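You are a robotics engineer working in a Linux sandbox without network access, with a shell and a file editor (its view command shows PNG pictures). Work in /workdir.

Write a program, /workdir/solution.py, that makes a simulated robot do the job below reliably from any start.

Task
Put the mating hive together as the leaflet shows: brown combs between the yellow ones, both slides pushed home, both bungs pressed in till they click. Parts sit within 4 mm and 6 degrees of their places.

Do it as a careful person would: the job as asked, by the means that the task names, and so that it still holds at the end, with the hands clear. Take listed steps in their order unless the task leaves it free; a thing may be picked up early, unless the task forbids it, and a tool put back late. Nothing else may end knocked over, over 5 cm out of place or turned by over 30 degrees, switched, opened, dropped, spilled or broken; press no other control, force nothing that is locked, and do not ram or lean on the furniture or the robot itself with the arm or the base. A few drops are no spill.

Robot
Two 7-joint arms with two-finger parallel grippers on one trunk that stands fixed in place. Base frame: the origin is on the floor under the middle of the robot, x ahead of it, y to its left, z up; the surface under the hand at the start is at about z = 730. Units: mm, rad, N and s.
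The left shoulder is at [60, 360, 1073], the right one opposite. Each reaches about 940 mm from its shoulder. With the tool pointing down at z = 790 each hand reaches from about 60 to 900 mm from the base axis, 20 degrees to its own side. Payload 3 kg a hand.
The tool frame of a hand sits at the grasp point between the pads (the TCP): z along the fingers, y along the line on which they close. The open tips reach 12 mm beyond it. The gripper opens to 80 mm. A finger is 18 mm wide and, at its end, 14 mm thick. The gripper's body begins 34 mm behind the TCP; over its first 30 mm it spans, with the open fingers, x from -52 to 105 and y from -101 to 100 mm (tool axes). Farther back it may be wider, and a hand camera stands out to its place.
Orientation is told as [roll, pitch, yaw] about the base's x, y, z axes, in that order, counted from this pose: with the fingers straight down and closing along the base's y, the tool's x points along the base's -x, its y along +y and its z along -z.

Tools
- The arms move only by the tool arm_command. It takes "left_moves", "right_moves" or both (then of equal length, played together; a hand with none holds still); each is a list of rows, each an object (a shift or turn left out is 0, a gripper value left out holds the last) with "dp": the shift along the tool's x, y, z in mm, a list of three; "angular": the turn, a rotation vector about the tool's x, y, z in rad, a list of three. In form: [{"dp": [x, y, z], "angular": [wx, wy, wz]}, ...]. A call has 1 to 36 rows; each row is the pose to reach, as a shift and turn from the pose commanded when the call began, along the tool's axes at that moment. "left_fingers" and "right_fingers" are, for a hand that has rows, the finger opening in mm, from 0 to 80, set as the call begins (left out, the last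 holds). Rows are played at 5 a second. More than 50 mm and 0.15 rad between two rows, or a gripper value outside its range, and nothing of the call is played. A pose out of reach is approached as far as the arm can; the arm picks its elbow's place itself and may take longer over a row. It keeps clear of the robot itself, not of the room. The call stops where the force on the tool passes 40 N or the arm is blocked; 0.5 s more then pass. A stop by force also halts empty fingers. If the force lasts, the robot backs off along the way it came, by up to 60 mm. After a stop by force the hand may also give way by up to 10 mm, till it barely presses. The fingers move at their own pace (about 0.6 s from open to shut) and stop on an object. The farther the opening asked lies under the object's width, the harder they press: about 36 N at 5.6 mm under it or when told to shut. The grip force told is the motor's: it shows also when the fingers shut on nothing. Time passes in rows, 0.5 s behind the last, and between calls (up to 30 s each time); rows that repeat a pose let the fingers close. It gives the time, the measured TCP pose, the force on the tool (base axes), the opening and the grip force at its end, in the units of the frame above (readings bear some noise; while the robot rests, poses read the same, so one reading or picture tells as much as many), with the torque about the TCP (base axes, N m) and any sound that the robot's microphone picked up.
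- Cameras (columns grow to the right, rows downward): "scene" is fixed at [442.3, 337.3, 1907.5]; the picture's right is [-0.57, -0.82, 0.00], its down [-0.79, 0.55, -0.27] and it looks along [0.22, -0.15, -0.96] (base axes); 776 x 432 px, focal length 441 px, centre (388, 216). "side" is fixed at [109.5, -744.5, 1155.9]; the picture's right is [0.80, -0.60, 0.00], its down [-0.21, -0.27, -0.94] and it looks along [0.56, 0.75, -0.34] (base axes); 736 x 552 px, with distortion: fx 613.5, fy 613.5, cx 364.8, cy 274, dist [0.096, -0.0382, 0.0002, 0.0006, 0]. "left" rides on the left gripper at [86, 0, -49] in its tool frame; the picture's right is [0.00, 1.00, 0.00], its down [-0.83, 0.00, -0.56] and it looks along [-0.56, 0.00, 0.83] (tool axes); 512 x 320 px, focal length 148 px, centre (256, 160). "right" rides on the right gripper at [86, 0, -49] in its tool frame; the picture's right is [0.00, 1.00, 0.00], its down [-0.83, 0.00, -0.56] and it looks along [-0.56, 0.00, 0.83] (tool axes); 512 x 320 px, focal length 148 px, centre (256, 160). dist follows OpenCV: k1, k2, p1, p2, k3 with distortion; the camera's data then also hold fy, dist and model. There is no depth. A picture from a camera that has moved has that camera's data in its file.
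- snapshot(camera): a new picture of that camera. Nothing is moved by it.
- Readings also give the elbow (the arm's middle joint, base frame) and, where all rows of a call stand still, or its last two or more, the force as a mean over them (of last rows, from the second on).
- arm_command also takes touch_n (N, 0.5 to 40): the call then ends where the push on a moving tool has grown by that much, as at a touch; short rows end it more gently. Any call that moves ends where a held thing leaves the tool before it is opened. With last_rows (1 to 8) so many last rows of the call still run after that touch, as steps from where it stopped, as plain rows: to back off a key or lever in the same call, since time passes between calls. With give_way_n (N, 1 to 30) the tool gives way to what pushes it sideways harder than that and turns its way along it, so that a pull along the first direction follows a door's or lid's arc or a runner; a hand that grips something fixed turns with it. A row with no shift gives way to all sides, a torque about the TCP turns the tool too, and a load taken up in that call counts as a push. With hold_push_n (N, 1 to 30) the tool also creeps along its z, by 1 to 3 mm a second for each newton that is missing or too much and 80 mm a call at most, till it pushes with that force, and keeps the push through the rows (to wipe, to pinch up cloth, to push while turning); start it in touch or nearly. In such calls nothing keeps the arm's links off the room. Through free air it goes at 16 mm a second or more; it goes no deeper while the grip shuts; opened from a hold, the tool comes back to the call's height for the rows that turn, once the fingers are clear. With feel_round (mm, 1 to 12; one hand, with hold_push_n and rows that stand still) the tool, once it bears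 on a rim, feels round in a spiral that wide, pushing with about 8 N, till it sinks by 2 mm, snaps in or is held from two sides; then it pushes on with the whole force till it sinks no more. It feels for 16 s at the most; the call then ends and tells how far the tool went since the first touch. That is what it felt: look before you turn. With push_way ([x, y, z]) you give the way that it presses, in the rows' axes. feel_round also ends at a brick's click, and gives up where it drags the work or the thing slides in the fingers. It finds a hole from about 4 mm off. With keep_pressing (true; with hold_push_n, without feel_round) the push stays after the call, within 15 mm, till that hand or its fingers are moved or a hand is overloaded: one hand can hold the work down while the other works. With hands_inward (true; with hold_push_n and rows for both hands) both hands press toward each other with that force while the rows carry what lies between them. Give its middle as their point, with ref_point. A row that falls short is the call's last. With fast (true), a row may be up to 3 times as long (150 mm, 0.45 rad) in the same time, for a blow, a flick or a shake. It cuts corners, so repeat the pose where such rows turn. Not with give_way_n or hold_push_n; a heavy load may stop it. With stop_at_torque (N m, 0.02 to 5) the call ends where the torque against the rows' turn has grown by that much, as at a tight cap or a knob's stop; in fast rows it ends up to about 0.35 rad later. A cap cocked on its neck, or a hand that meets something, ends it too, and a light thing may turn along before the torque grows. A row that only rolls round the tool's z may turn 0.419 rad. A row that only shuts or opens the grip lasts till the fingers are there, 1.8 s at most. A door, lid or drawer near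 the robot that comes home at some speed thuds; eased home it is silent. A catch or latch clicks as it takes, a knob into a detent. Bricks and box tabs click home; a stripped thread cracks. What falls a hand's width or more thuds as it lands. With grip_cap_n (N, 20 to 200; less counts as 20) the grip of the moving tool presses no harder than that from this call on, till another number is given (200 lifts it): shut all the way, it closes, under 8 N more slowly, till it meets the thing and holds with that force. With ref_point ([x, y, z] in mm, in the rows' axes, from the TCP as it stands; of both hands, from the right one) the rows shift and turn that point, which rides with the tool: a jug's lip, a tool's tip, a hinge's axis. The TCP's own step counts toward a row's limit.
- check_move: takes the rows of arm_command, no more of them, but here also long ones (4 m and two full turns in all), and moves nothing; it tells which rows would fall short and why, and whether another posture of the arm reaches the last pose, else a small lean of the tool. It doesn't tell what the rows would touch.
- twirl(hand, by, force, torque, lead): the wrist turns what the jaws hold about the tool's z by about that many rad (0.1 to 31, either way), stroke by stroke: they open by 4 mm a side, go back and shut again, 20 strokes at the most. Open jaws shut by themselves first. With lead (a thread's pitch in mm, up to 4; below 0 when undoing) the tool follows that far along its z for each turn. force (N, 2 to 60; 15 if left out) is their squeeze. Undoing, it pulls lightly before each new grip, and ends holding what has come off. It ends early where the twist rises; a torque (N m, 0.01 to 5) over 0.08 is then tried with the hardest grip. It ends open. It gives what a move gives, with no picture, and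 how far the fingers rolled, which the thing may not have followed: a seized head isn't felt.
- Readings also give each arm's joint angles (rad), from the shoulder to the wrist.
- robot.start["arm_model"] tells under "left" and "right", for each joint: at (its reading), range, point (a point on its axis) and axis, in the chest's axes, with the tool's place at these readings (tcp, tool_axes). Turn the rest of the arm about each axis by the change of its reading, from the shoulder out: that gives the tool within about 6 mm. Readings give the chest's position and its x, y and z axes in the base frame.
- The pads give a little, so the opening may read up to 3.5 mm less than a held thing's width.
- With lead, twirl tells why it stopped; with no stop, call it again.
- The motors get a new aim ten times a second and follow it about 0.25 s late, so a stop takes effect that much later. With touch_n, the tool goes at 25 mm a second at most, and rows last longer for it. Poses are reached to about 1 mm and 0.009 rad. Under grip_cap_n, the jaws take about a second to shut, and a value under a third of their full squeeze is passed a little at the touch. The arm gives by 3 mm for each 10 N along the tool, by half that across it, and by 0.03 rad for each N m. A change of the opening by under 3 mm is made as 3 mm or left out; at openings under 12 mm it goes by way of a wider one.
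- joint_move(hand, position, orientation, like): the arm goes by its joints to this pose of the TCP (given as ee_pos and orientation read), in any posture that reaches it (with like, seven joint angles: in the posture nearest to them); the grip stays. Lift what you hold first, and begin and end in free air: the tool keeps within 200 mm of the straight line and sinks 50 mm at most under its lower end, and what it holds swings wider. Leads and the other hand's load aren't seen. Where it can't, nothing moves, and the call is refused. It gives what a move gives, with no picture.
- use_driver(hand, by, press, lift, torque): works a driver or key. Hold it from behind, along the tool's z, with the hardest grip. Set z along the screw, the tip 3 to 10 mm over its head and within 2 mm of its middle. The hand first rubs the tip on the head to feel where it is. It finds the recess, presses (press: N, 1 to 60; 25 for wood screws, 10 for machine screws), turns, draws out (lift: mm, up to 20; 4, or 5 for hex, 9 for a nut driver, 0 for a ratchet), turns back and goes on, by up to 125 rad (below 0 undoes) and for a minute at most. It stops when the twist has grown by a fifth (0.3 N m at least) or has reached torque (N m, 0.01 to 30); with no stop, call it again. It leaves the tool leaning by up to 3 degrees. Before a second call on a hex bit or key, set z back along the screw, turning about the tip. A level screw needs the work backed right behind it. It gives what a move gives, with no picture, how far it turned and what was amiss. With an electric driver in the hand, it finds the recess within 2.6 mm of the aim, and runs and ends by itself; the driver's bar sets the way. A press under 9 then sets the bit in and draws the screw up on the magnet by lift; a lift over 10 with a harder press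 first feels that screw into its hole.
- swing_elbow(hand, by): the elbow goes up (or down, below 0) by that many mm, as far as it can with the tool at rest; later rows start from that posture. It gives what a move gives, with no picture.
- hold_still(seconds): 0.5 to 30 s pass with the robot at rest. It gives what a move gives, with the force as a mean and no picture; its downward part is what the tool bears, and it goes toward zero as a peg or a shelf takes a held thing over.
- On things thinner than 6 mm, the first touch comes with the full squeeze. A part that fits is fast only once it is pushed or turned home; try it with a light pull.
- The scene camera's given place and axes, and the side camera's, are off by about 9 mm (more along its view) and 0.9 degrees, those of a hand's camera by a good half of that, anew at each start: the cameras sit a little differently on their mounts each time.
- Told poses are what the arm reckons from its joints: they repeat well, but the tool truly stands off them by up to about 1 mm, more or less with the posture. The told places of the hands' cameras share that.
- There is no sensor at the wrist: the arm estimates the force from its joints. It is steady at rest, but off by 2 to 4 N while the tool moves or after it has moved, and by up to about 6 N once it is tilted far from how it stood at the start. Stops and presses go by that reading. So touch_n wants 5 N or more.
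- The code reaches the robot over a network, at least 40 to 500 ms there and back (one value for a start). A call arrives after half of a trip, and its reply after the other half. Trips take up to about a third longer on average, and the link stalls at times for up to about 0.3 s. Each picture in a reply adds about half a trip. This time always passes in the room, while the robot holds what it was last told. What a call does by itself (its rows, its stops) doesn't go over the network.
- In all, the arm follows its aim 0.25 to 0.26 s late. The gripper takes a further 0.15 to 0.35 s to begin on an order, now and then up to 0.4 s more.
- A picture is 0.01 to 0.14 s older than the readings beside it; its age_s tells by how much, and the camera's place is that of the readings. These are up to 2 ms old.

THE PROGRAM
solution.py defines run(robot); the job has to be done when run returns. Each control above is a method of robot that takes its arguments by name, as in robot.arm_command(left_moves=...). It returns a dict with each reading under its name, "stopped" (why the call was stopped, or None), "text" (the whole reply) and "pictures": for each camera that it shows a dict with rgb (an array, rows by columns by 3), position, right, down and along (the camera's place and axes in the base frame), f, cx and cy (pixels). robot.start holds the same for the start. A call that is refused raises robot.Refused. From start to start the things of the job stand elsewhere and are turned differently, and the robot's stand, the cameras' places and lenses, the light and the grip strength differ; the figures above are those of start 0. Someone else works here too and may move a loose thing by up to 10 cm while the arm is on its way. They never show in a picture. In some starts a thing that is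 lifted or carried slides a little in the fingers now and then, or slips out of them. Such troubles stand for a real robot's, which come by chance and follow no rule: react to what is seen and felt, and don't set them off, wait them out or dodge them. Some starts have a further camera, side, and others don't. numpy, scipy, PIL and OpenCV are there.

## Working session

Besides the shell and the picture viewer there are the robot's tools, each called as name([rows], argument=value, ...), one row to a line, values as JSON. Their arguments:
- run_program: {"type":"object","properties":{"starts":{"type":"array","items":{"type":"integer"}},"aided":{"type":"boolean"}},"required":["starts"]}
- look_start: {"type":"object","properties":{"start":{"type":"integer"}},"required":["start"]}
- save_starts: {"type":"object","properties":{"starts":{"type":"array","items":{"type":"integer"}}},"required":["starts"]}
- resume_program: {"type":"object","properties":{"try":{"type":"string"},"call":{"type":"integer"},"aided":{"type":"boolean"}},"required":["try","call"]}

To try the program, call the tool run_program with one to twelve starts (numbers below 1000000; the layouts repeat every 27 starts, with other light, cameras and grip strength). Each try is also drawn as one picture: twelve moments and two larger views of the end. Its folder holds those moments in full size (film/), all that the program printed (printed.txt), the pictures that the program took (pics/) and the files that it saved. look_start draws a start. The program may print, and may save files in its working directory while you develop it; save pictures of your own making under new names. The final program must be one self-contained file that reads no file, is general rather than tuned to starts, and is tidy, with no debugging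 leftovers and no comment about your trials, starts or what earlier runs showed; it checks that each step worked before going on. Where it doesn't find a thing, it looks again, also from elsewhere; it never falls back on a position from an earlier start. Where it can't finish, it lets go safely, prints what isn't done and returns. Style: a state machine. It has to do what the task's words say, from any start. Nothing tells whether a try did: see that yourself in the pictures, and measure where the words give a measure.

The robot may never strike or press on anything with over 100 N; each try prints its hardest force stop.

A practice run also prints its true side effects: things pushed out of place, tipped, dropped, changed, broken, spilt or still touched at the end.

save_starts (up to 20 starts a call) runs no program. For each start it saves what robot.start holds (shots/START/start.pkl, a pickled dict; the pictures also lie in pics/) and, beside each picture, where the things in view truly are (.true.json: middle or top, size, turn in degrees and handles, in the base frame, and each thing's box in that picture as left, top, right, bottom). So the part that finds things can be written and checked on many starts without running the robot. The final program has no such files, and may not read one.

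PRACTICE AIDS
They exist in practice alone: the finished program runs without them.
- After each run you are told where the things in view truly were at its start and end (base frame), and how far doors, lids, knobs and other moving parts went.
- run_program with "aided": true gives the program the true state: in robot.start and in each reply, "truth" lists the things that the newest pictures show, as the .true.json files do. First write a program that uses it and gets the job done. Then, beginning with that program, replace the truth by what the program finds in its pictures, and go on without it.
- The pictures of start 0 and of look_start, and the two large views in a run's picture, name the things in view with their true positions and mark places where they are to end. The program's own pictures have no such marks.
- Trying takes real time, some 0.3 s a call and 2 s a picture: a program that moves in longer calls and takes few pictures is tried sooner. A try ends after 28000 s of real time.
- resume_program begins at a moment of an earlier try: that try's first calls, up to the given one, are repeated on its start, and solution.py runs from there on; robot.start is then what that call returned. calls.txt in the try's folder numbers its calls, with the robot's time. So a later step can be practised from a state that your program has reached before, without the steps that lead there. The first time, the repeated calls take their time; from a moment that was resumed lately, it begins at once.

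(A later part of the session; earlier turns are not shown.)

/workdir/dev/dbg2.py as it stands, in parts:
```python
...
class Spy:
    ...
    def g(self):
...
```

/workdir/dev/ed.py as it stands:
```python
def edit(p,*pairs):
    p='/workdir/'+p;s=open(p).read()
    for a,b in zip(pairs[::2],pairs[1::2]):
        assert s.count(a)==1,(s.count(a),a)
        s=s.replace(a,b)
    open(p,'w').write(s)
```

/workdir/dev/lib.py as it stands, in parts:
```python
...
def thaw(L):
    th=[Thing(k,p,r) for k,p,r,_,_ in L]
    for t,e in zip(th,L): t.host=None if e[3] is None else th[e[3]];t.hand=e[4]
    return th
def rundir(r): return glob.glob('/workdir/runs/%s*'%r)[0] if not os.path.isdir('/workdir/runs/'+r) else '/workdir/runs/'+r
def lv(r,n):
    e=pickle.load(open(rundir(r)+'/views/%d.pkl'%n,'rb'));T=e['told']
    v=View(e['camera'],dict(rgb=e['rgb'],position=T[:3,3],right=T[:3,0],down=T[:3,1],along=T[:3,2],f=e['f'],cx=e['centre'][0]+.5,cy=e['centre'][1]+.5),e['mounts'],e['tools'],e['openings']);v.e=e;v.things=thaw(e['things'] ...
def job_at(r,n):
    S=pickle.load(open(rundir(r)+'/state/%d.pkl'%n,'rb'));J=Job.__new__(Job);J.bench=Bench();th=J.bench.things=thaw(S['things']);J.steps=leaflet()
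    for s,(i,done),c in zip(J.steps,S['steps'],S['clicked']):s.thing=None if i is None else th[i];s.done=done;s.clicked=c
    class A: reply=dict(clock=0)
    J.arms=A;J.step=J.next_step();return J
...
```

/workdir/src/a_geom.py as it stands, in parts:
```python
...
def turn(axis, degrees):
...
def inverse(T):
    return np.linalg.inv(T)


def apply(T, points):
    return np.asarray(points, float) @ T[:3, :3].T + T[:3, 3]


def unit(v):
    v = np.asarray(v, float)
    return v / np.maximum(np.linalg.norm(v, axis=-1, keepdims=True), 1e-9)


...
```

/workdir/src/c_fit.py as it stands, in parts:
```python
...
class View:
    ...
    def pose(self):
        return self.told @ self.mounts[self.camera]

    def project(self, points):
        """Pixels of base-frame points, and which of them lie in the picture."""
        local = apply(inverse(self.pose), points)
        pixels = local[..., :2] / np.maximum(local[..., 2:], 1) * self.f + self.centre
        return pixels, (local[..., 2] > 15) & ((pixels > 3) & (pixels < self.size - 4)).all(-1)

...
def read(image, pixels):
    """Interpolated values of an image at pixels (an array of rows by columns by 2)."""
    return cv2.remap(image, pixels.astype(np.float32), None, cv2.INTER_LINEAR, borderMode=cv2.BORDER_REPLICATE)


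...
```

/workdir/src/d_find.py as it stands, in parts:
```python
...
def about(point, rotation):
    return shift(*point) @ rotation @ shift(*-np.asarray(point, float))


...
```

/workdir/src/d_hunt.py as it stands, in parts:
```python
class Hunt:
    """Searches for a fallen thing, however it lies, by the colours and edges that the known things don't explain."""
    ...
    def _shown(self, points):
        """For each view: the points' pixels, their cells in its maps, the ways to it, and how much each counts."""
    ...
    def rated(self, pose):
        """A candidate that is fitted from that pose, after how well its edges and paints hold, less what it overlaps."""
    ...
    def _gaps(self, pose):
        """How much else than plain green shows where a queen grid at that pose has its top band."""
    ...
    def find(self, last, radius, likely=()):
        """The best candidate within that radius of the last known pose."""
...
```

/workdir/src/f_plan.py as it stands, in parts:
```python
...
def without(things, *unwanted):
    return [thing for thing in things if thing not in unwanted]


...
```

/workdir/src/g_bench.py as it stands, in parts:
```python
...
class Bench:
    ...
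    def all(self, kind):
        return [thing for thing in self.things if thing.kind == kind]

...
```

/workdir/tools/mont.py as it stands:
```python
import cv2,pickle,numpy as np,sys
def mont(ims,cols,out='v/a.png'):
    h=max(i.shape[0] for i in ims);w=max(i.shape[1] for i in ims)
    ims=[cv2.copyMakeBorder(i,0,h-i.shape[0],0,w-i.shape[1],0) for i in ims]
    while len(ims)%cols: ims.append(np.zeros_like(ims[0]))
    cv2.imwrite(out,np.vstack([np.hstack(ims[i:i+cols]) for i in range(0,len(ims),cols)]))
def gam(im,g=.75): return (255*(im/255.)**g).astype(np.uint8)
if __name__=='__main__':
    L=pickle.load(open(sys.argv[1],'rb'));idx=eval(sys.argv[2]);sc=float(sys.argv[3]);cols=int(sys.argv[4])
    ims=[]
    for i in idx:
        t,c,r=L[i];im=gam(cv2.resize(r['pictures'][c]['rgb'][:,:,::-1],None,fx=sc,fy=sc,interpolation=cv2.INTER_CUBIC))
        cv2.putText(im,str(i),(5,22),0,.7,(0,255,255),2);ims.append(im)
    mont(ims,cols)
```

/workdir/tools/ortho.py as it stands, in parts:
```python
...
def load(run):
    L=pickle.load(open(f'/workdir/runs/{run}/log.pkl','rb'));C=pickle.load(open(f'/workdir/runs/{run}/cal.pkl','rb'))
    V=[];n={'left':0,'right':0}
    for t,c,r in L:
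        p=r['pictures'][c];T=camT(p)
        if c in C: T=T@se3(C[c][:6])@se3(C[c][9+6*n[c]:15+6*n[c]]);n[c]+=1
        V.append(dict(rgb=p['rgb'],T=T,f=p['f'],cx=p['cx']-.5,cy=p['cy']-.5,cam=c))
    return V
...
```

```bash
cd /workdir && dev/sd 041 170
```

```text
== /workdir/runs/041_start122/log.txt
#145 DROP at spot
#152    TRUE [(grid, [514.0, -79.0, 732.0], 178.0, 90)]
#156    fallen v[158, 160, 162, 164] grid (516.4 -27.3 731.5 y-160.6 l91.9) m0.61 w0.54 p1.53 err[-2.5 -0.1 -2.2] yaw-160/178 tilt90 True
#164    plan grid left (516.4 -27.3 731.5 y-160.6 l91.9) -> (699.7 -172.0 790.0 y-87.1 l90.0) grip [ 0. 48. 52.] tilt 15
#168    plan grid left (522.0 -24.7 729.4 y-51.3 l91.7) -> (699.7 -172.0 790.0 y-87.1 l90.0) grip [ 0. 48. 52.] tilt 15
#193 CHECK queen grid: the grid isnt where it was
#195    TRUE [(grid, [646.0, -177.0, 788.0], -87.0, 4)]
#199    plan grid right (647.3 -171.9 735.7 y-85.1 l2.7) -> (730.4 -50.3 747.0 y-89.5 l0.0) grip [ 0.  0. 95.] tilt 0
#203 DROP at spot
#210    TRUE [(grid, [591.0, -96.0, 732.0], -68.0, 90)]
#214    fallen v[217, 219, 221, 223] grid (610.2 -145.0 732.1 y170.5 l90.3) m0.81 w0.76 p1.91 err[-0.2 -0.7 -0.1] yaw170/-68 tilt90 True
#223    plan PULL grid left (610.2 -145.0 732.1 y170.5 l90.3) [591. -97. 734.] [-55.  37.   0.] tilt 0
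#237    plan grid left (556.2 -109.7 731.9 y-66.8 l90.0) -> (701.3 -171.8 790.0 y92.8 l90.0) grip [  0. -48.  52.] tilt 0
#237 HOOK queen grid: the grid isnt where it was
#247    TRUE [(grid, [568.0, -50.0, 732.0], 16.0, 90)]
#249    fallen v[255, 257, 259, 261] grid (615.7 -30.6 734.4 y152.4 l94.5) m0.68 w0.58 p1.90 err[-0.8  1.  -1.7] yaw152/16 tilt90 True
#261    plan PULL grid left (615.7 -30.6 734.4 y152.4 l94.5) [567. -49. 732.] [-31.  19.   0.] tilt 12
#265    plan PULL grid left (615.1 -32.1 736.6 y-155.5 l96.6) [567. -51. 733.] [-31.  21.   0.] tilt 12
#265 PULL queen grid: the grid isnt where it was
#274    TRUE [(grid, [538.0, -30.0, 732.0], 9.0, 90)]
#276    fallen v[281, 284, 287, 289] grid (584.9 -9.5 731.9 y128.5 l90.0) m0.65 w0.59 p1.73 err[-1.4  1.1 -0.1] yaw128/9 tilt90 True
#289    plan grid left (584.9 -9.5 731.9 y128.5 l90.0) -> (730.4 -50.3 747.0 y90.5 l0.0) grip [ 0.  0. 98.] tilt 0
#314 CHECK queen grid: it isnt home
#314 GIVEN UP queen grid
== /workdir/runs/041_start124/log.txt
#102 DROP at spot
#109    TRUE [(grid, [586.0, -64.0, 732.0], -151.0, 90)]
#113    fallen v[115, 117, 119, 121] grid (636.7 -67.2 730.8 y-147.0 l89.9) m0.81 w0.75 p2.11 err[-1.1  1.3 -1.1] yaw-146/-151 tilt90 True
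#121    plan PULL grid left (636.7 -67.2 730.8 y-147.0 l89.9) [585. -63. 733.] [-51.  33.   0.] tilt 0
#131    plan grid right (586.2 -35.5 731.9 y-152.9 l90.0) -> (734.7 -61.0 747.0 y85.1 l0.0) grip [ 0.  0. 98.] tilt 15
#131 HOOK queen grid: the grid isnt where it was
#142    TRUE [(grid, [548.0, -32.0, 732.0], 177.0, 90)]
#144    fallen v[150, 152, 154, 156] grid (599.2 -36.0 731.9 y135.0 l90.0) m0.80 w0.75 p2.04 err[-0.5  0.7 -0.1] yaw135/177 tilt90 True
#156    plan PULL grid left (599.2 -36.0 731.9 y135.0 l90.0) [547. -31. 734.] [-13.  31.   0.] tilt 12
#166    plan grid right (587.1 -5.9 731.9 y146.9 l90.0) -> (734.7 -61.0 747.0 y85.1 l0.0) grip [ 0.  0. 98.] tilt 15
#166 HOOK queen grid: the grid isnt where it was
#177    TRUE [(grid, [550.0, -4.0, 732.0], 177.0, 90)]
#179    fallen v[184, 186, 188, 190] grid (552.9 49.3 732.9 y-142.8 l91.3) m0.67 w0.59 p1.98 err[-2.2  1.6 -0.3] yaw-142/177 tilt90 True
#190    plan PULL grid left (552.9 49.3 732.9 y-142.8 l91.3) [548.  -2. 734.] [-14. -28.   0.] tilt 12
#195    plan PULL grid left (554.7 48.3 735.8 y-30.0 l92.5) [550.  -3. 735.] [-16.   3.   0.] tilt 12
#204    plan grid right (540.7 49.9 731.9 y126.1 l90.0) -> (690.5 -242.6 790.0 y-106.9 l90.0) grip [ 0. 48. 52.] tilt 15
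#204 HOOK queen grid: the grid isnt where it was
#217    TRUE [(grid, [548.0, -2.0, 732.0], 178.0, 90)]
#223    plan PULL grid left (553.1 48.1 731.9 y-63.5 l90.0) [549.  -4. 734.] [-15.   4.   0.] tilt 12
#234    plan grid right (539.9 51.4 731.9 y-155.3 l90.0) -> (690.5 -242.6 790.0 y-106.9 l90.0) grip [ 0. 48. 52.] tilt 15
#234 HOOK queen grid: the grid isnt where it was
#244    TRUE [(grid, [549.0, 0.0, 732.0], 178.0, 90)]
#246    fallen v[251, 253, 255, 257] grid (550.1 53.1 731.9 y-126.6 l90.0) m0.66 w0.60 p1.88 err[-2.6  1.2 -0.1] yaw-126/178 tilt90 True
#257    plan grid right (550.1 53.1 731.9 y-126.6 l90.0) -> (690.5 -242.6 790.0 y-106.9 l90.0) grip [ 0. 48. 74.] tilt 15
#260    plan PULL grid left (553.4 49.9 731.9 y-115.0 l90.0) [549.  -2. 734.] [-15.   2.   0.] tilt 12
#270    plan grid right (538.6 52.7 731.9 y143.5 l90.0) -> (690.5 -242.6 790.0 y-106.9 l90.0) grip [ 0. 48. 52.] tilt 15
#270 HOOK queen grid: the grid isnt where it was
#270 GIVEN UP queen grid
== /workdir/runs/041_start129/log.txt
#141 DROP at spot
#148    TRUE [(grid, [552.0, -40.0, 732.0], -159.0, 90)]
#152    fallen v[154, 156, 158, 160] grid (578.0 -84.2 728.3 y5.1 l88.5) m0.69 w0.60 p1.71 err[ 0.5  1.2 -2.4] yaw5/-159 tilt90 True
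#160    plan PULL grid left (578.0 -84.2 728.3 y5.1 l88.5) [553. -39. 732.] [-19. -81.   0.] tilt 12
#164    plan PULL grid left (576.6 -83.4 733.3 y35.8 l90.7) [552. -38. 735.] [-18. -82.   0.] tilt 12
#173    plan grid left (561.9 -168.8 731.9 y-74.8 l90.0) -> (720.4 -221.5 790.0 y82.3 l90.0) grip [  0. -48.  52.] tilt 15
#173 HOOK queen grid: the grid isnt where it was
#183    TRUE [(grid, [570.0, -103.0, 732.0], -151.0, 90)]
#185    fallen v[194, 196, 198, 200] grid (616.1 -78.6 732.1 y127.8 l90.1) m0.80 w0.76 p2.11 err[-0.   0.5  0. ] yaw127/-151 tilt90 True
#200    plan PULL grid left (616.1 -78.6 732.1 y127.8 l90.1) [ 570. -103.  734.] [-36.  43.   0.] tilt 12
#210    plan grid left (582.5 -37.3 731.9 y-92.8 l90.0) -> (730.6 -92.0 747.0 y-90.0 l0.0) grip [ 0.  0. 98.] tilt 15
#210 HOOK queen grid: the grid isnt where it was
#219    TRUE [(grid, [568.0, -45.0, 732.0], -153.0, 90)]
#221    fallen v[226, 228, 230, 232] grid (614.3 -21.1 732.4 y149.1 l90.4) m0.80 w0.75 p2.23 err[ 0.1 -0.   0. ] yaw149/-153 tilt90 True
#232    plan PULL grid left (614.3 -21.1 732.4 y149.1 l90.4) [568. -45. 734.] [-34.  45.   0.] tilt 12
#242    plan grid left (581.1 22.8 731.9 y-97.1 l90.0) -> (730.6 -92.0 747.0 y-90.0 l0.0) grip [ 0.  0. 98.] tilt 15
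#242 HOOK queen grid: the grid isnt where it was
#251    TRUE [(grid, [568.0, 15.0, 732.0], -154.0, 90)]
#253    fallen v[262, 264, 266, 268] grid (613.2 40.2 732.3 y144.3 l90.3) m0.79 w0.75 p2.18 err[-0.5  0.5 -0. ] yaw144/-154 tilt90 True
#268    plan PULL grid left (613.2 40.2 732.3 y144.3 l90.3) [567.  15. 734.] [-33. -15.   0.] tilt 12
#278    plan grid left (581.1 23.4 731.9 y-145.9 l90.0) -> (730.6 -92.0 747.0 y-90.0 l0.0) grip [ 0.  0. 98.] tilt 15
#278 DROP at spot
#289    TRUE [(grid, [565.0, -79.0, 732.0], -33.0, 90)]
#294    fallen v[298, 300, 302, 304] grid (607.5 -107.7 730.3 y-99.4 l91.1) m0.66 w0.60 p1.72 err[ 0.4  1.8 -2.8] yaw-99/-33 tilt90 True
#304    plan PULL grid left (607.5 -107.7 730.3 y-99.4 l91.1) [565. -77. 731.] [-31.  17.   0.] tilt 12
#314    plan grid right (576.6 -92.2 731.9 y-34.1 l90.0) -> (730.6 -92.0 747.0 y90.0 l0.0) grip [ 0. 22. 98.] tilt 15
#314 HOOK queen grid: the grid isnt where it was
#314 GIVEN UP queen grid
```

```bash
cd /workdir && dev/lg 041_start129 200 45 | cut -c1-230; dev/lg 041_start124 131 14 | cut -c1-230; dev/lg 041_start122 289 50 | cut -c1-200
```

```text
CHOOSE [queen grid] #200 512s cpu126
PLAN [queen grid] #200 512s cpu126
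   plan PULL grid left (616.1 -78.6 732.1 y127.8 l90.1) [ 570. -103.  734.] [-36.  43.   0.] tilt 12
PULL [queen grid] #200 512s cpu131
     #202 541s l 25r {fingers: 0.0} [570.6, -101.4, 826.2] F[-2.5, -0.3, 2.4] op0.0  
   see v[203, 204] grid m0.80 w0.75 n202 g1.1 d[-0.3 -0.1 -0.4] 0.8deg err[-0.4  0.4 -0.4] yaw-124/-151 tilt90
     #205 544s l 9r  [569.1, -102.0, 756.9] F[-2.3, -0.6, 2.5] op0.0  
     #206 547s l 23r {touch_n: 7} [570.3, -102.4, 747.5] F[-2.5, -0.5, 2.1] op0.0 [stopped in row 13 (left hand): TOUCH] 
     #207 550s l 13r {hold_push_n: 12} [536.7, -61.0, 747.4] F[-2.3, -0.9, 12.3] op0.0  
     #208 552s l 8r  [535.5, -60.3, 811.7] F[-2.1, 0.4, 0.4] op0.0  
   see v[209, 210] grid m0.79 w0.73 n200 g1.0 d[ 0.3  0.1 -0. ] 0.0deg err[-0.7  0.9 -0.1] yaw-92/-166 tilt90
PLAN [queen grid] #210 552s cpu131
   plan grid left (582.5 -37.3 731.9 y-92.8 l90.0) -> (730.6 -92.0 747.0 y-90.0 l0.0) grip [ 0.  0. 98.] tilt 15
HOOK [queen grid] #210 552s cpu136
     #211 562s l 18r {fingers: 50.0} [492.7, -95.2, 870.6] F[-0.9, -2.0, 0.8] op49.7  
   see v[212, 213] grid m0.78 w0.69 n168 g1.4 d[ 0.5  0.7 -0. ] 0.0deg err[-0.2  1.6 -0.1] yaw-62/-166 tilt90
     #214 565s l 11r  [492.4, -95.3, 785.5] F[0.5, -2.8, 1.8] op49.7  
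     #215 573s l 36r {touch_n: 10} [524.0, -67.3, 803.4] F[0.3, -2.9, 1.0] op49.7  
     #216 574s l 2r {touch_n: 10} [524.2, -67.4, 804.1] F[0.4, -3.0, 1.2] op49.7  
     #217 576s l 4r {fingers: 0.0} [524.1, -67.6, 804.9] F[0.4, -3.4, 1.7] op0.0  
     #218 578s l 4r {fingers: 50.0} [524.1, -67.6, 804.9] F[0.3, -3.2, 1.9] op50.0  
     #219 584s l 27r  [501.7, -84.4, 746.4] F[0.8, 0.4, 1.2] op50.0  
queen grid: the grid isnt where it was
RECOVER [queen grid] #219 584s cpu136
   TRUE [(grid, [568.0, -45.0, 732.0], -153.0, 90)]
     #221 587s l 9r  [493.0, -94.0, 831.0] F[0.4, -2.5, 1.3] op50.0  
SEARCH [queen grid] #221 587s cpu136
   fallen v[226, 228, 230, 232] grid (614.3 -21.1 732.4 y149.1 l90.4) m0.80 w0.75 p2.23 err[ 0.1 -0.   0. ] yaw149/-153 tilt90 True
   miss floor out -0.0 aside 0.0 deg 0.0 True
   miss gate out 0.0 aside 0.0 deg 0.0 True
   found grid (614.3 -21.1 732.4 y149.1 l90.4) m0.80 w0.75 err[ 0.1 -0.   0. ] yaw149/-153 tilt90
CHOOSE [queen grid] #232 611s cpu148
PLAN [queen grid] #232 611s cpu148
   plan PULL grid left (614.3 -21.1 732.4 y149.1 l90.4) [568. -45. 734.] [-34.  45.   0.] tilt 12
PULL [queen grid] #232 611s cpu152
     #234 639s l 23r {fingers: 0.0} [568.1, -44.7, 828.2] F[-1.9, 1.1, 0.8] op0.0  
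   see v[235, 236] grid m0.81 w0.75 n195 g1.1 d[-0.3  0.1 -0.2] 0.8deg err[-0.2  0.1 -0.2] yaw-59/-153 tilt90
     #237 642s l 9r  [567.5, -44.9, 758.1] F[-2.6, -0.2, 2.5] op0.0  
     #238 645s l 23r {touch_n: 7} [568.1, -44.8, 747.7] F[-3.0, -0.6, 2.0] op0.0 [stopped in row 13 (left hand): TOUCH] 
     #239 648s l 13r {hold_push_n: 12} [536.0, -1.2, 747.6] F[-1.0, -2.4, 12.0] op0.0  
     #240 650s l 8r  [535.5, -1.1, 812.1] F[-2.2, 0.0, 1.2] op0.0  
   see v[241, 242] grid m0.79 w0.73 n194 g1.0 d[-0.7  0.2 -0. ] 0.0deg err[-0.  -0.1 -0.1] yaw-97/-166 tilt90
PLAN [queen grid] #242 650s cpu153
   plan grid left (581.1 22.8 731.9 y-97.1 l90.0) -> (730.6 -92.0 747.0 y-90.0 l0.0) grip [ 0.  0. 98.] tilt 15
HOOK [queen grid] #242 650s cpu157
PLAN [queen grid] #131 290s cpu52
   plan grid right (586.2 -35.5 731.9 y-152.9 l90.0) -> (734.7 -61.0 747.0 y85.1 l0.0) grip [ 0.  0. 98.] tilt 15
HOOK [queen grid] #131 290s cpu57
     #133 309s r 36r {fingers: 50.0} [480.8, -39.3, 1059.4] F[-1.3, -0.9, -1.3] op50.0  
     #134 311s r 9r {fingers: 50.0} [480.3, -15.9, 869.7] F[-1.4, -1.3, -2.1] op50.0  
   see v[135, 136] grid m0.75 w0.66 n197 g1.1 d[-0.9 -0.4 -0. ] 0.0deg err[-0.5 -0.2 -0.1] yaw138/177 tilt90
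     #137 314s r 11r  [480.5, -16.2, 784.7] F[-1.0, -1.4, -1.1] op50.0  
     #138 322s r 36r {touch_n: 10} [520.6, -30.0, 803.5] F[-1.6, 0.1, -2.8] op50.0  
     #139 323s r 2r {touch_n: 10} [520.4, -29.8, 804.5] F[-1.9, 0.2, -2.9] op50.0  
     #140 325s r 4r {fingers: 0.0} [520.4, -29.8, 804.5] F[-2.1, 0.2, -2.8] op0.0  
     #141 327s r 4r {fingers: 50.0} [520.4, -29.8, 804.5] F[-2.0, 0.2, -2.8] op50.3  
     #142 333s r 27r  [494.0, -22.4, 746.3] F[-1.6, -1.1, -2.6] op50.3  
queen grid: the grid isnt where it was
RECOVER [queen grid] #142 333s cpu57
CHOOSE [queen grid] #289 730s cpu173
PLAN [queen grid] #289 730s cpu173
   plan grid left (584.9 -9.5 731.9 y128.5 l90.0) -> (730.4 -50.3 747.0 y90.5 l0.0) grip [ 0.  0. 98.] tilt 0
HOOK [queen grid] #289 730s cpu178
     #291 NOTE swing_elbow [-0.717, -0.466, 0.525, 2.539, 0.567, 0.965, -1.417] None
     #292 762s l 36r {fingers: 50.0} [485.2, -49.8, 1047.0] F[-3.3, -0.9, 0.4] op49.9  
     #293 765s l 7r {fingers: 50.0} [485.5, -49.3, 871.2] F[-4.0, -1.1, -0.2] op49.9  
   see v[294, 295] grid m0.63 w0.50 n197 g1.3 d[-0.2  0.4 -0. ] 0.1deg err[-1.6  1.5 -0.1] yaw129/9 tilt90
     #296 768s l 11r  [486.1, -48.5, 787.1] F[-2.6, -0.9, 1.9] op49.9  
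     #297 776s l 36r {touch_n: 10} [523.8, -33.7, 803.8] F[-2.3, -2.2, 0.0] op49.9  
     #298 777s l 2r {touch_n: 10} [523.9, -33.8, 804.7] F[-2.6, -1.9, 0.4] op49.9  
     #299 779s l 4r {fingers: 0.0} [525.3, -34.0, 805.8] F[-1.9, -2.7, 4.3] op3.5  
CARRY [queen grid] #299 779s cpu178
     #300 782s l 8r  [525.1, -33.7, 827.6] F[-1.2, -2.0, -1.5] op2.9  
     #301 788s l 26r  [730.6, -50.8, 964.2] F[1.4, -0.5, 0.5] op2.9  
INSERT [queen grid] #301 788s cpu178
   see v[302, 303] grid(held) m0.74 w0.66 n152 g0.6 d[ 0.2 -0.5 11.3] 0.3deg err[-0.1  0.7 -0.1] yaw90/-90 tilt91
   see v[302, 303] body m0.77 w0.71 n801 g1.2 d[-0.4  0.7 -0. ] 0.0deg err[-0.6  0.7  0.5] yaw-89/-90 tilt0
     #304 791s l 10r {touch_n: 9} [729.6, -50.1, 954.3] F[1.2, -0.3, 0.9] op2.9  
     #305 792s l 2r {touch_n: 9} [729.6, -50.2, 954.4] F[1.2, -0.3, 1.1] op2.9  
   see v[306, 307] grid(held) m0.74 w0.65 n146 g0.8 d[0. 0. 0.] 0.0deg err[-0.1  0.3  0.1] yaw90/-89 tilt91
   see v[306, 307] body m0.78 w0.74 n828 g1.1 d[ 0.   0.2 -0. ] 0.0deg err[-0.6  0.8  0.5] yaw-89/-90 tilt0
     #308 796s l 11r {touch_n: 8} [729.2, -49.6, 943.8] F[1.0, -0.4, 1.5] op2.9  
   see v[309, 310] grid(held) m0.73 w0.66 n139 g0.8 d[ 0. -0.  0.] 0.0deg err[-0.5  0.9  0.5] yaw90/-89 tilt91
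   see v[309, 310] body m0.78 w0.74 n847 g1.0 d[-0.1 -0.   0. ] 0.0deg err[-0.7  0.8  0.5] yaw-89/-90 tilt0
     #311 802s l 20r {touch_n: 10} [730.0, -49.7, 862.5] F[0.8, 2.7, 1.4] op2.9  
     #312 804s l 10r {touch_n: 7} [729.7, -49.9, 860.1] F[0.8, 1.5, 1.4] op2.9 [stopped in row 8 (left hand): TOUCH] 
RELEASE [queen grid] #312 804s cpu179
     #313 806s l 4r {fingers: 50.0} [730.0, -50.6, 859.6] F[0.7, -0.4, 1.5] op49.6  
     #314 808s l 6r  [730.8, -50.9, 904.8] F[-0.3, -0.7, 0.7] op49.6  
CHECK [queen grid] #314 808s cpu179
   see v[315, 316] body m0.75 w0.66 n883 g0.9 d[ 0.2 -0.5  0. ] 0.0deg err[-0.6  0.3  0.6] yaw-89/-90 tilt0
   see v[315, 316] grid m0.62 w0.55 n117 g0.9 d[-0.8  1.   0.3] 3.0deg err[-1.2 -0.4  1. ] yaw92/-90 tilt90
   miss grid out 4.0 aside 2.2 deg 2.9 False
     #317 811s l 7r  [731.3, -51.1, 954.7] F[-0.3, -1.1, 0.0] op49.6  
   see v[318, 319] body m0.76 w0.70 n1755 g1.0 d[ 0.  -0.1 -0. ] 0.0deg err[-0.5  0.2  0.6] yaw-89/-90 tilt0
   see v[318, 319] grid m0.64 w0.59 n197 g1.0 d[-0.2 -0.2  0.5] 0.9deg err[-1.4 -0.6  1.5] yaw93/-90 tilt90
   miss grid out 4.5 aside 2.4 deg 3.7 False
queen grid: it isnt home
GIVEN UP queen grid
CHOOSE [queen grid] #319 811s cpu180
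FINISH [queen grid] #319 811s cpu180
```

```bash
cd /workdir && cat > /tmp/v.py <<'EOF'
exec(open('/workdir/dev/lib.py').read())
import re
ims=[]
def ortho(v,pose,side):
    y,z=np.meshgrid(np.arange(-62,62,1/3),np.arange(112,-8,-1/3));P=np.stack([0*y+side*1.9,y,z],-1).reshape(-1,3)
    px=v.project(apply(pose,P))[0].reshape(*y.shape,2).astype('f4')
    return gam(cv2.remap(np.clip(v.rgb,0,255).astype('u1')[:,:,::-1].copy(),px[...,0],px[...,1],cv2.INTER_CUBIC))
for r in ('039_start133','039_start135','037_start120','037_start121'):
    L=open(rundir(r)+'/log.txt').read();ns=re.findall(r'see v\[(\d+)(?:, (\d+))?\] grid m',L)
    ns=[int(x) for p in ns[:2] for x in p if x];V=[lv(r,n) for n in ns];g=[t for t in lv(r,ns[-1]).things if t.kind=='grid'][0]
    V.sort(key=lambda v:np.linalg.norm(v.pose[:3,3]-g.middle))
    for v in V[:2]:
        ims.append(ortho(v,g.pose,np.sign(apply(inverse(g.pose),v.pose[:3,3])[0])))
cv2.imwrite('/tmp/o2.png',np.vstack([np.hstack(ims[k:k+4]) for k in (0,4)]))
EOF
python /tmp/v.py; cat src/d_hunt.py
```

```text
class Hunt:
    """Searches for a fallen thing, however it lies, by the colours and edges that the known things don't explain."""

    def __init__(self, kind, views, known):
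        self.kind, self.shape, self.views, self.known = kind, SHAPES[kind], views, known
        self.random = np.random.default_rng(0)
        self.skin = self.random.permutation(len(self.shape.skin))[:70]
        self.rims = self.random.permutation(np.flatnonzero(np.prod(self.shape.edge_sides, 1).sum(1) < 0.85))[:70]
        grids = [np.stack(np.meshgrid(*(np.arange(0, n, 2.0) for n in view.size)), -1) for view in views]
        casts = [[a.reshape(grid.shape[:2]) for a in view.cast(known, grid.reshape(-1, 2))[:2]] for view, grid in zip(views, grids)]
        self.reaches, colours = zip(*casts)
        self.stains = self._stains(colours)
        self.lines = [self._lines(view, *cast) for view, cast in zip(views, casts)]

    def _stains(self, colours):
        """How much likelier each pixel's colour is on the fallen thing than on what should be there."""
        pitch = np.array([0.1, 0.025, 0.05]) * (2 if self.kind in ("gate", "grid", "roof") else 1)
        cells = [(colour, *np.clip(cv2.blur(view.logs, (3, 3))[::2, ::2] / pitch + 16.5, 0, 31).astype(int).transpose(2, 0, 1))
                 for view, colour in zip(self.views, colours)]
        tally = np.zeros((len(COLOURS), 32, 32, 32))
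        for cell in cells:
            np.add.at(tally, cell, 1)
        usual = gaussian_filter(tally, (0, 1, 1, 1)) / (tally.sum((1, 2, 3), keepdims=True) + 1)
        grid, own = (np.moveaxis(np.indices((32, 32, 32)), 0, -1) - 16) * pitch, 0
        for k, (name, (mean, spread)) in enumerate(PAINTS.items()):
            misses = ((grid - mean) / spread) ** 2
            usual[k] *= np.exp(-misses[..., 1:].sum(-1) / 4)
            own = own + (name in LOOKS[self.kind]) * np.exp(-misses.sum(-1) / 2) * (pitch / spread).prod() / 16
        evidence = (own - usual - 1e-6) / (own + usual + 1e-5)
        evidence[ROBOT] = 0
        return [evidence[cell] for cell in cells]

    def _lines(self, view, reach, colour):
        """The edges that aren't those of known things: complex numbers whose angle is twice the edge's."""
        slopes = [cv2.Sobel(view.logs * np.float32([1, 2.5, 1.5]), -1, dx, 1 - dx) / 8 for dx in (1, 0)]
        lines = -((slopes[0] + 1j * slopes[1]) ** 2).sum(2)
        lines /= abs(lines) + 0.03 ** 2
        lines = gaussian_filter(lines, 1.3)[::2, ::2]
        known = sum(cv2.morphologyEx(np.float32(layer), cv2.MORPH_GRADIENT, np.ones((3, 3))) for layer in (colour, np.log(reach) * 8))
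        if self.kind == "bung":  # It has no long straight edges.
            lines *= 1.5 * np.clip(1.05 - abs(gaussian_filter(lines, 4)) / (gaussian_filter(abs(lines), 4) + 1e-3), 0, 0.67)
        return lines * np.where(known > 0.9, 0.2, 1) * (colour != ROBOT)

    def _shown(self, points):
        """For each view: the points' pixels, their cells in its maps, the ways to it, and how much each counts."""
        for view, reach in zip(self.views, self.reaches):
            pixels, inside = view.project(points)
            cells = tuple(np.moveaxis((pixels[..., ::-1] * inside[..., None] / 2 + 0.5).astype(int), -1, 0))
            way = view.pose[:3, 3] - points
            distance = np.sqrt(np.einsum("...i,...i", way, way))
            yield pixels, cells, way / distance[..., None], (inside & (distance < reach[cells] + 3)) * 250 / np.maximum(distance, 250)

    def _score(self, middles, turns, edges=1.0):
        shape, axes = self.shape, turns.as_matrix().transpose(0, 2, 1)
        skin, normals = (shape.skin[self.skin] - shape.middle) @ axes + middles[:, None], shape.skin_normals[self.skin] @ axes
        score = -np.maximum(TABLE - skin[..., 2].min(1), 0) / 40
        for stains, (_, cells, ways, weight) in zip(self.stains, self._shown(skin)):
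            score += (stains[cells] * weight * np.maximum(np.einsum("...i,...i", ways, normals), 0)).mean(1) * (0.3 if self.kind == "bung" else 1)
        if edges:
            rims = (shape.edge_points[self.rims] - shape.middle) @ axes + middles[:, None]
            ahead = rims + shape.edge_ways[self.rims] @ axes
            sides = [shape.edge_sides[self.rims, k] @ axes for k in (0, 1)]
            for view, lines, (pixels, cells, ways, weight) in zip(self.views, self.lines, self._shown(rims)):
                along = (view.project(ahead)[0] - pixels) @ [1, -1j]
                facing = np.maximum(*(np.einsum("...i,...i", ways, side) for side in sides)) > 0
                score += edges * (((lines[cells] * along ** 2).real / (abs(along) ** 2 + 0.01) - 0.08) * weight * facing).mean(1)
        return score

    def poses(self, last, radius, likely, count=1600):
        """The poses round the last known one that explain the most, by a random search that narrows down."""
        shape, random = self.shape, self.random
        points = np.r_[last[:2, 3], TABLE + 80] + random.uniform(-1, 1, (200000, 3)) * (radius, radius, 80)
        points = points[points[:, 0] > MAP_X[0] + 30]
        maps = [gaussian_filter(abs(lines), 2) * 3 + stains * 0.3 if self.kind == "bung" else stains for lines, stains in zip(self.lines, self.stains)]
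        promise = sum(layer[cells] * weight for layer, (_, cells, _, weight) in zip(maps, self._shown(points)))
        middles = random.permutation(points[np.argsort(-promise)[:int(count * shape.radius / 10)]])[:count]
        quats = Rotation.from_matrix(last[:3, :3]).as_quat() + random.normal(size=(count, 4)) * np.geomspace(0.1, 10, count)[:, None]
        for k, pose in enumerate(likely):
            middles[k::12] = apply(pose, shape.middle) + random.normal(size=middles[k::12].shape) * 12
            quats[k::12] = Rotation.from_matrix(pose[:3, :3]).as_quat() + random.normal(size=quats[k::12].shape) * 0.08
        turns = Rotation.from_quat(quats)
        for stage, spread in enumerate((1.0, 0.6, 0.35, 0.2, 0.1)):
            edges = stage / 2 + (self.kind == "bung")
            scores = self._score(middles, turns, edges)
            for _ in range(12 + 14 * stage):
                steps = random.normal(size=(len(scores), 6)) * spread * random.random((len(scores), 1))
                trial = middles + steps[:, :3] * shape.radius / 3, Rotation.from_rotvec(steps[:, 3:] / 2) * turns
                tried = self._score(*trial, edges)
                better = (tried > scores)[:, None]
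                middles, scores = np.where(better, trial[0], middles), np.maximum(scores, tried)
                turns = Rotation.from_quat(np.where(better, trial[1].as_quat(), turns.as_quat()))
            keep, quats = [], turns.as_quat()
            for k in np.argsort(-scores):  # The best ones go on, but only a few at each spot and none twice.
                near = np.linalg.norm(middles[keep] - middles[k], axis=1) < shape.radius / 2
                if near.sum() < len(scores) / 8 and not (near & (abs(quats[keep] @ quats[k]) > 0.99)).any():
                    keep.append(k)
            keep = keep[:len(scores) // 2]
            middles, turns = middles[keep], turns[keep]
        return [frame(middle, axes) @ shift(*-shape.middle) for middle, axes in zip(middles, turns.as_matrix())]

    def _merit(self, pose):
        return self._score(apply(pose, [self.shape.middle]), Rotation.from_matrix(pose[None, :3, :3]))[0]

    def rated(self, pose):
        """A candidate that is fitted from that pose, after how well its edges and paints hold, less what it overlaps."""
        thing = Thing(self.kind, pose)
        fit({thing: stiffness(pose, 8, 10)}, nearest_views(self.views, thing, 5), self.known + [thing], (7, 4, 2))
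        thing.paint = self._merit(thing.pose)
        overlap = -min(gap(self.shape, thing.pose, other.shape, other.pose, 0) for other in self.known)
        newness = max(thing.paint + 0.2, 0.01) ** (1.0 if self.kind == "bung" else 0.3)
        return (thing.match + thing.weakest) * newness * thing.seen ** 0.15 * 0.95 ** max(overlap - 3, 0), thing

    def _gaps(self, pose):
        """How much else than plain green shows where a queen grid at that pose has its top band."""
        band = apply(pose, list(itertools.product([0], range(-36, 37, 3), (87, 90, 93))))
        total, weights = 4.5, 10
        for view, lines, (pixels, cells, ways, weight) in zip(self.views, self.lines, self._shown(band)):
            hues, weight = read(view.logs, pixels[None])[0, :, 1:] - PAINTS["green"][0][1:], weight * (ways @ pose[:3, 0]) ** 2
            total, weights = total + (np.linalg.norm(hues, axis=1) + 0.3 * abs(lines[cells])) @ weight, weights + weight.sum()
        return total / weights - 0.015 * pose[2, 2]

    def find(self, last, radius, likely=()):
        """The best candidate within that radius of the last known pose."""
        pool = [self.rated(pose) for pose in self.poses(last, radius, likely)[:40]]
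        for count in (4, 2, 1):
            pool.sort(key=lambda entry: -entry[0])
            for _, thing in pool[:count]:
                turned = [thing.pose @ about(self.shape.middle, frame([0, 0, 0], axes)) for axes in Rotation.create_group("O").as_matrix()]
                jolted = [thing.pose @ about(self.shape.middle, twist(self.random.normal(size=6) * (4, 4, 4, 0.1, 0.1, 0.1))) for _ in range(4)]
                pool += map(self.rated, sorted(turned, key=self._merit)[-8:] + jolted)
        thing = max(pool, key=lambda entry: entry[0])[1]
        if self.kind == "grid":  # Its outline is all but square.
            turned = [thing.pose @ about(self.shape.middle, turn("x", angle)) for angle in (0, 90, 180, 270)]
            thing = self.rated(min(turned, key=self._gaps))[1]
        elif self.kind == "bung":  # It is round, so its x axis can be taken to point downward.
            thing.pose = min((thing.pose @ turn("z", angle) for angle in range(0, 360, 2)), key=lambda pose: pose[2, 0])
        thing.rests = stands_on_bench(thing.pose)
        return thing
```

View /tmp/o2.png

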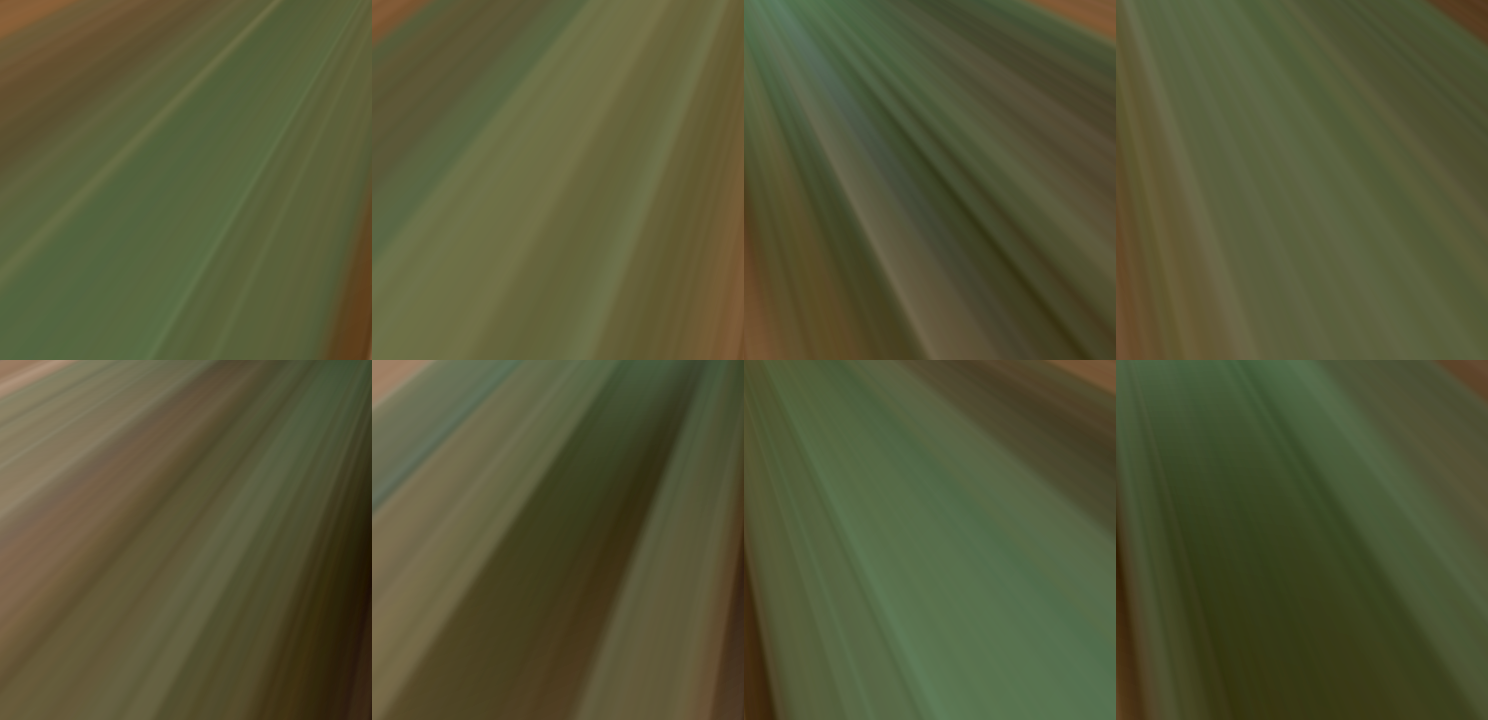

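```bash
cd /workdir && cat > /tmp/v.py <<'EOF'
exec(open('/workdir/dev/lib.py').read())
import re
ims=[]
def ortho(v,pose,side):
    y,z=np.meshgrid(np.arange(-62,62,1/3),np.arange(112,-8,-1/3));P=np.stack([0*y+side*1.9,y,z],-1).reshape(-1,3)
    px=v.project(apply(pose,P))[0].reshape(*y.shape,2).astype('f4')
    return gam(cv2.remap(np.clip(v.rgb,0,255).astype('u1')[:,:,::-1].copy(),px[...,0],px[...,1],cv2.INTER_CUBIC))
for r,ns,c in (('041_start129',(203,209,196),200),('041_start124',(124,117),121),('041_start122',(217,281,287),(223,289,289))):
    for k,n in enumerate(ns):
        v=lv(r,n);g=job_at(r,c if np.isscalar(c) else c[k]).bench.all('grid')[0] if n not in(203,209,124) else [t for t in v.things if t.kind=='grid'][0]
        ims.append(ortho(v,g.pose,np.sign(apply(inverse(g.pose),v.pose[:3,3])[0])))
cv2.imwrite('/tmp/o2.png',np.vstack([np.hstack(ims[k:k+4]) for k in (0,4)]))
EOF
ls runs/041_start124/views | sort -n | tr '\n' ' '; python /tmp/v.py
```

```text
4.pkl 6.pkl 8.pkl 10.pkl 12.pkl 15.pkl 17.pkl 19.pkl 21.pkl 23.pkl 26.pkl 27.pkl 29.pkl 34.pkl 35.pkl 38.pkl 39.pkl 41.pkl 42.pkl 44.pkl 45.pkl 47.pkl 48.pkl 54.pkl 55.pkl 59.pkl 60.pkl 63.pkl 64.pkl 66.pkl 71.pkl 72.pkl 75.pkl 76.pkl 78.pkl 79.pkl 84.pkl 85.pkl 87.pkl 88.pkl 90.pkl 97.pkl 98.pkl 101.pkl 102.pkl 104.pkl 110.pkl 115.pkl 117.pkl 119.pkl 121.pkl 124.pkl 125.pkl 130.pkl 131.pkl 135.pkl 136.pkl 143.pkl 145.pkl 146.pkl 150.pkl 152.pkl 154.pkl 156.pkl 159.pkl 160.pkl 165.pkl 166.pkl 170.pkl 171.pkl 178.pkl 180.pkl 181.pkl 184.pkl 186.pkl 188.pkl 190.pkl 194.pkl 195.pkl 197.pkl 198.pkl 203.pkl 204.pkl 210.pkl 211.pkl 218.pkl 222.pkl 223.pkl 227.pkl 228.pkl 233.pkl 234.pkl 237.pkl 238.pkl 245.pkl 247.pkl 248.pkl 251.pkl 253.pkl 255.pkl 257.pkl 259.pkl 260.pkl 263.pkl 264.pkl 269.pkl 270.pkl 273.pkl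 274.pkl 
```

View /tmp/o2.png

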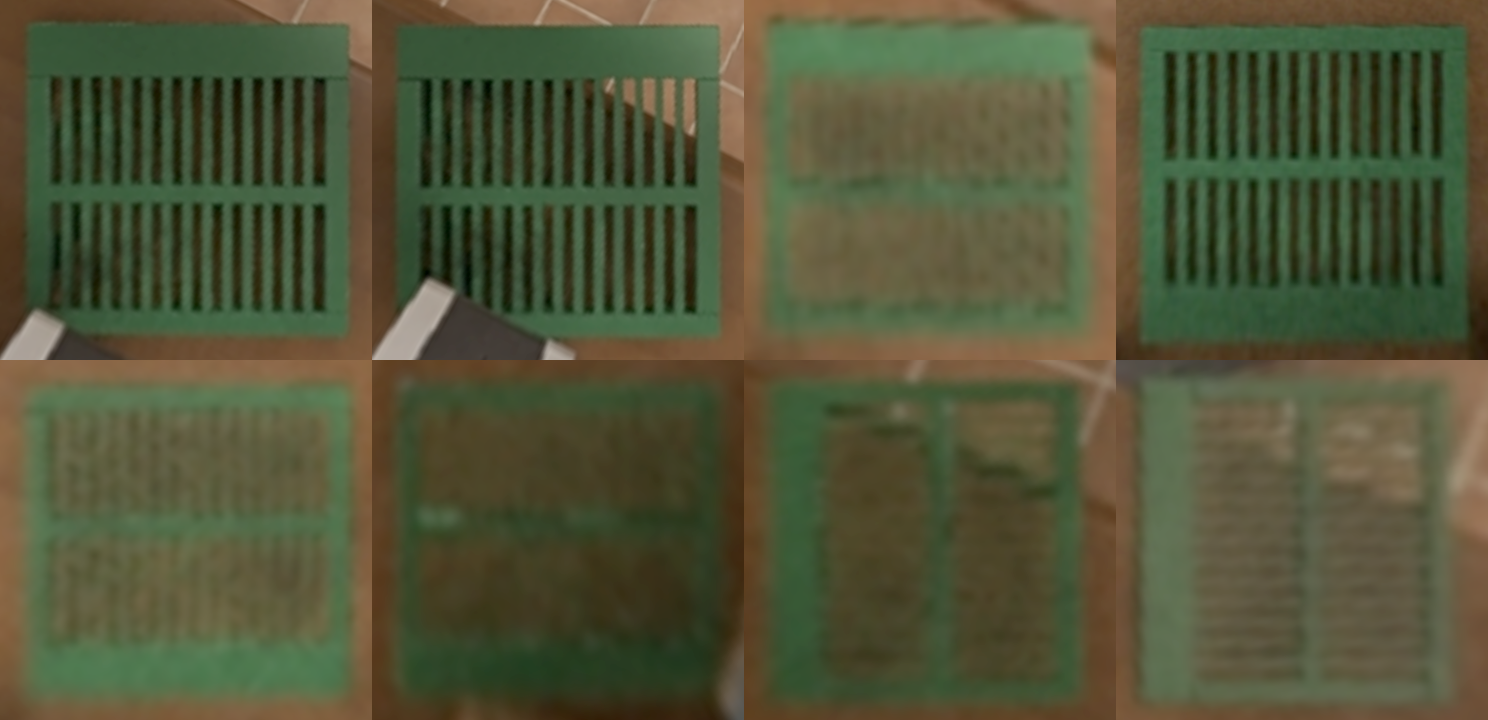

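```bash
cd /workdir && cat > /tmp/e1.py <<'EOF'
exec(open('dev/ed.py').read())
s=open('src/d_hunt.py').read()
old=s[s.index('    def _gaps(self, pose):'):s.index('    def find(self, last')]
edit('src/d_hunt.py',old,'''    def _pattern(self, pose):
        """How much greener a queen grid at that pose shows on its top band and cross bar than on its slots."""
        y, z = np.mgrid[-43:44:2, 9:96:2].reshape(2, -1)
        solid, total = (z > 86) | (abs(z - 47) < 3), 0.0
        for view, (pixels, _, ways, weight) in zip(self.views, self._shown(apply(pose, np.c_[0 * y, y, z]))):
            redness, weight = read(view.logs, pixels[None])[0, :, 1], weight * (ways @ pose[:3, 0]) ** 2 + 1e-9
            total += (np.average(redness, weights=weight) - redness) @ (weight * solid)
        return total

''','self.rated(min(turned, key=self._gaps))[1]','self.rated(max(turned, key=self._pattern))[1]')
EOF
python /tmp/e1.py; cat > /tmp/v.py <<'EOF'
exec(open('/workdir/dev/lib.py').read())
import re
ims=[]
def ortho(v,pose,side):
    y,z=np.meshgrid(np.arange(-62,62,1/1.2),np.arange(112,-8,-1/1.2));P=np.stack([0*y+side*1.9,y,z],-1).reshape(-1,3)
    px=v.project(apply(pose,P))[0].reshape(*y.shape,2).astype('f4')
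    return gam(cv2.remap(np.clip(v.rgb,0,255).astype('u1')[:,:,::-1].copy(),px[...,0],px[...,1],cv2.INTER_CUBIC))
for f in sorted(glob.glob('/workdir/runs/0[34]*/log.txt')):
    r=f.split('/')[-2]
    for m in re.finditer(r'fallen v\[([\d, ]+)\] grid',open(f).read()):
        ns=eval(m[1]);V=[lv(r,n) for n in ns];st=sorted(int(os.path.basename(x)[:-4]) for x in glob.glob(rundir(r)+'/state/*'));c=next((x for x in st if x>=ns[-1]),None)
        if c is None: continue
        th=thaw(pickle.load(open(rundir(r)+'/state/%d.pkl'%c,'rb'))['things']);g=[t for t in th if t.kind=='grid']
        if not g: continue
        g=g[0];H=Hunt('grid',V,without(th,g));T=[g.pose@about(g.shape.middle,turn('x',a)) for a in (0,90,180,270)];sc=[H._pattern(p) for p in T];p=T[np.argmax(sc)]
        v=max(V,key=lambda v:abs(unit(v.pose[:3,3]-g.middle)@p[:3,0]));print(r,ns[0],np.round(sc,1));ims.append(ortho(v,p,1))
ims+=[0*ims[0]]*(-len(ims)%9)
cv2.imwrite('/tmp/o2.png',np.vstack([np.hstack(ims[k:k+9]) for k in range(0,len(ims),9)]))
EOF
python /tmp/v.py
```

```text
031_start24 53 [ 1.4 55.3 -3.2 -1.6]
040_start120 83 [-18.3  69.7  29.  -39.5]
040_start122 53 [ 4.9 -9.1 -9.   9.9]
040_start124 53 [-45.7  -1.4   9.4   7.3]
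040_start127 53 [53.2 -3.4 -9.8  4.3]
040_start127 75 [-9.8 -3.   7.9 42.5]
040_start129 54 [  9.4  13.7  -5.9 -19.8]
040_start138 85 [-39.7  21.4  18.6 -14.6]
041_start122 158 [  7.7 -51.8  -0.4 158.9]
041_start122 217 [-32.2  -6.  180.8  10.7]
041_start122 255 [ -9.3 168.3  10.3 -10.2]
041_start122 281 [  4.1 156.    1.7   2.6]
041_start124 115 [-27.5  -4.9 152.9   4.1]
041_start124 150 [  4.1  -4.6 173.7   1.9]
041_start124 184 [  4.6 166.6  -3.1   7.5]
041_start124 251 [  3.2 157.3  -6.5  25.7]
041_start129 154 [  7.5 159.3   3.  -18.7]
041_start129 194 [179.6   0.5 -27.2  -3.1]
041_start129 226 [183.1   6.4 -30.5  -3. ]
041_start129 262 [184.6  -1.4 -30.2   1.9]
041_start129 298 [ -7.8 -19.5  11.3 165.4]
```

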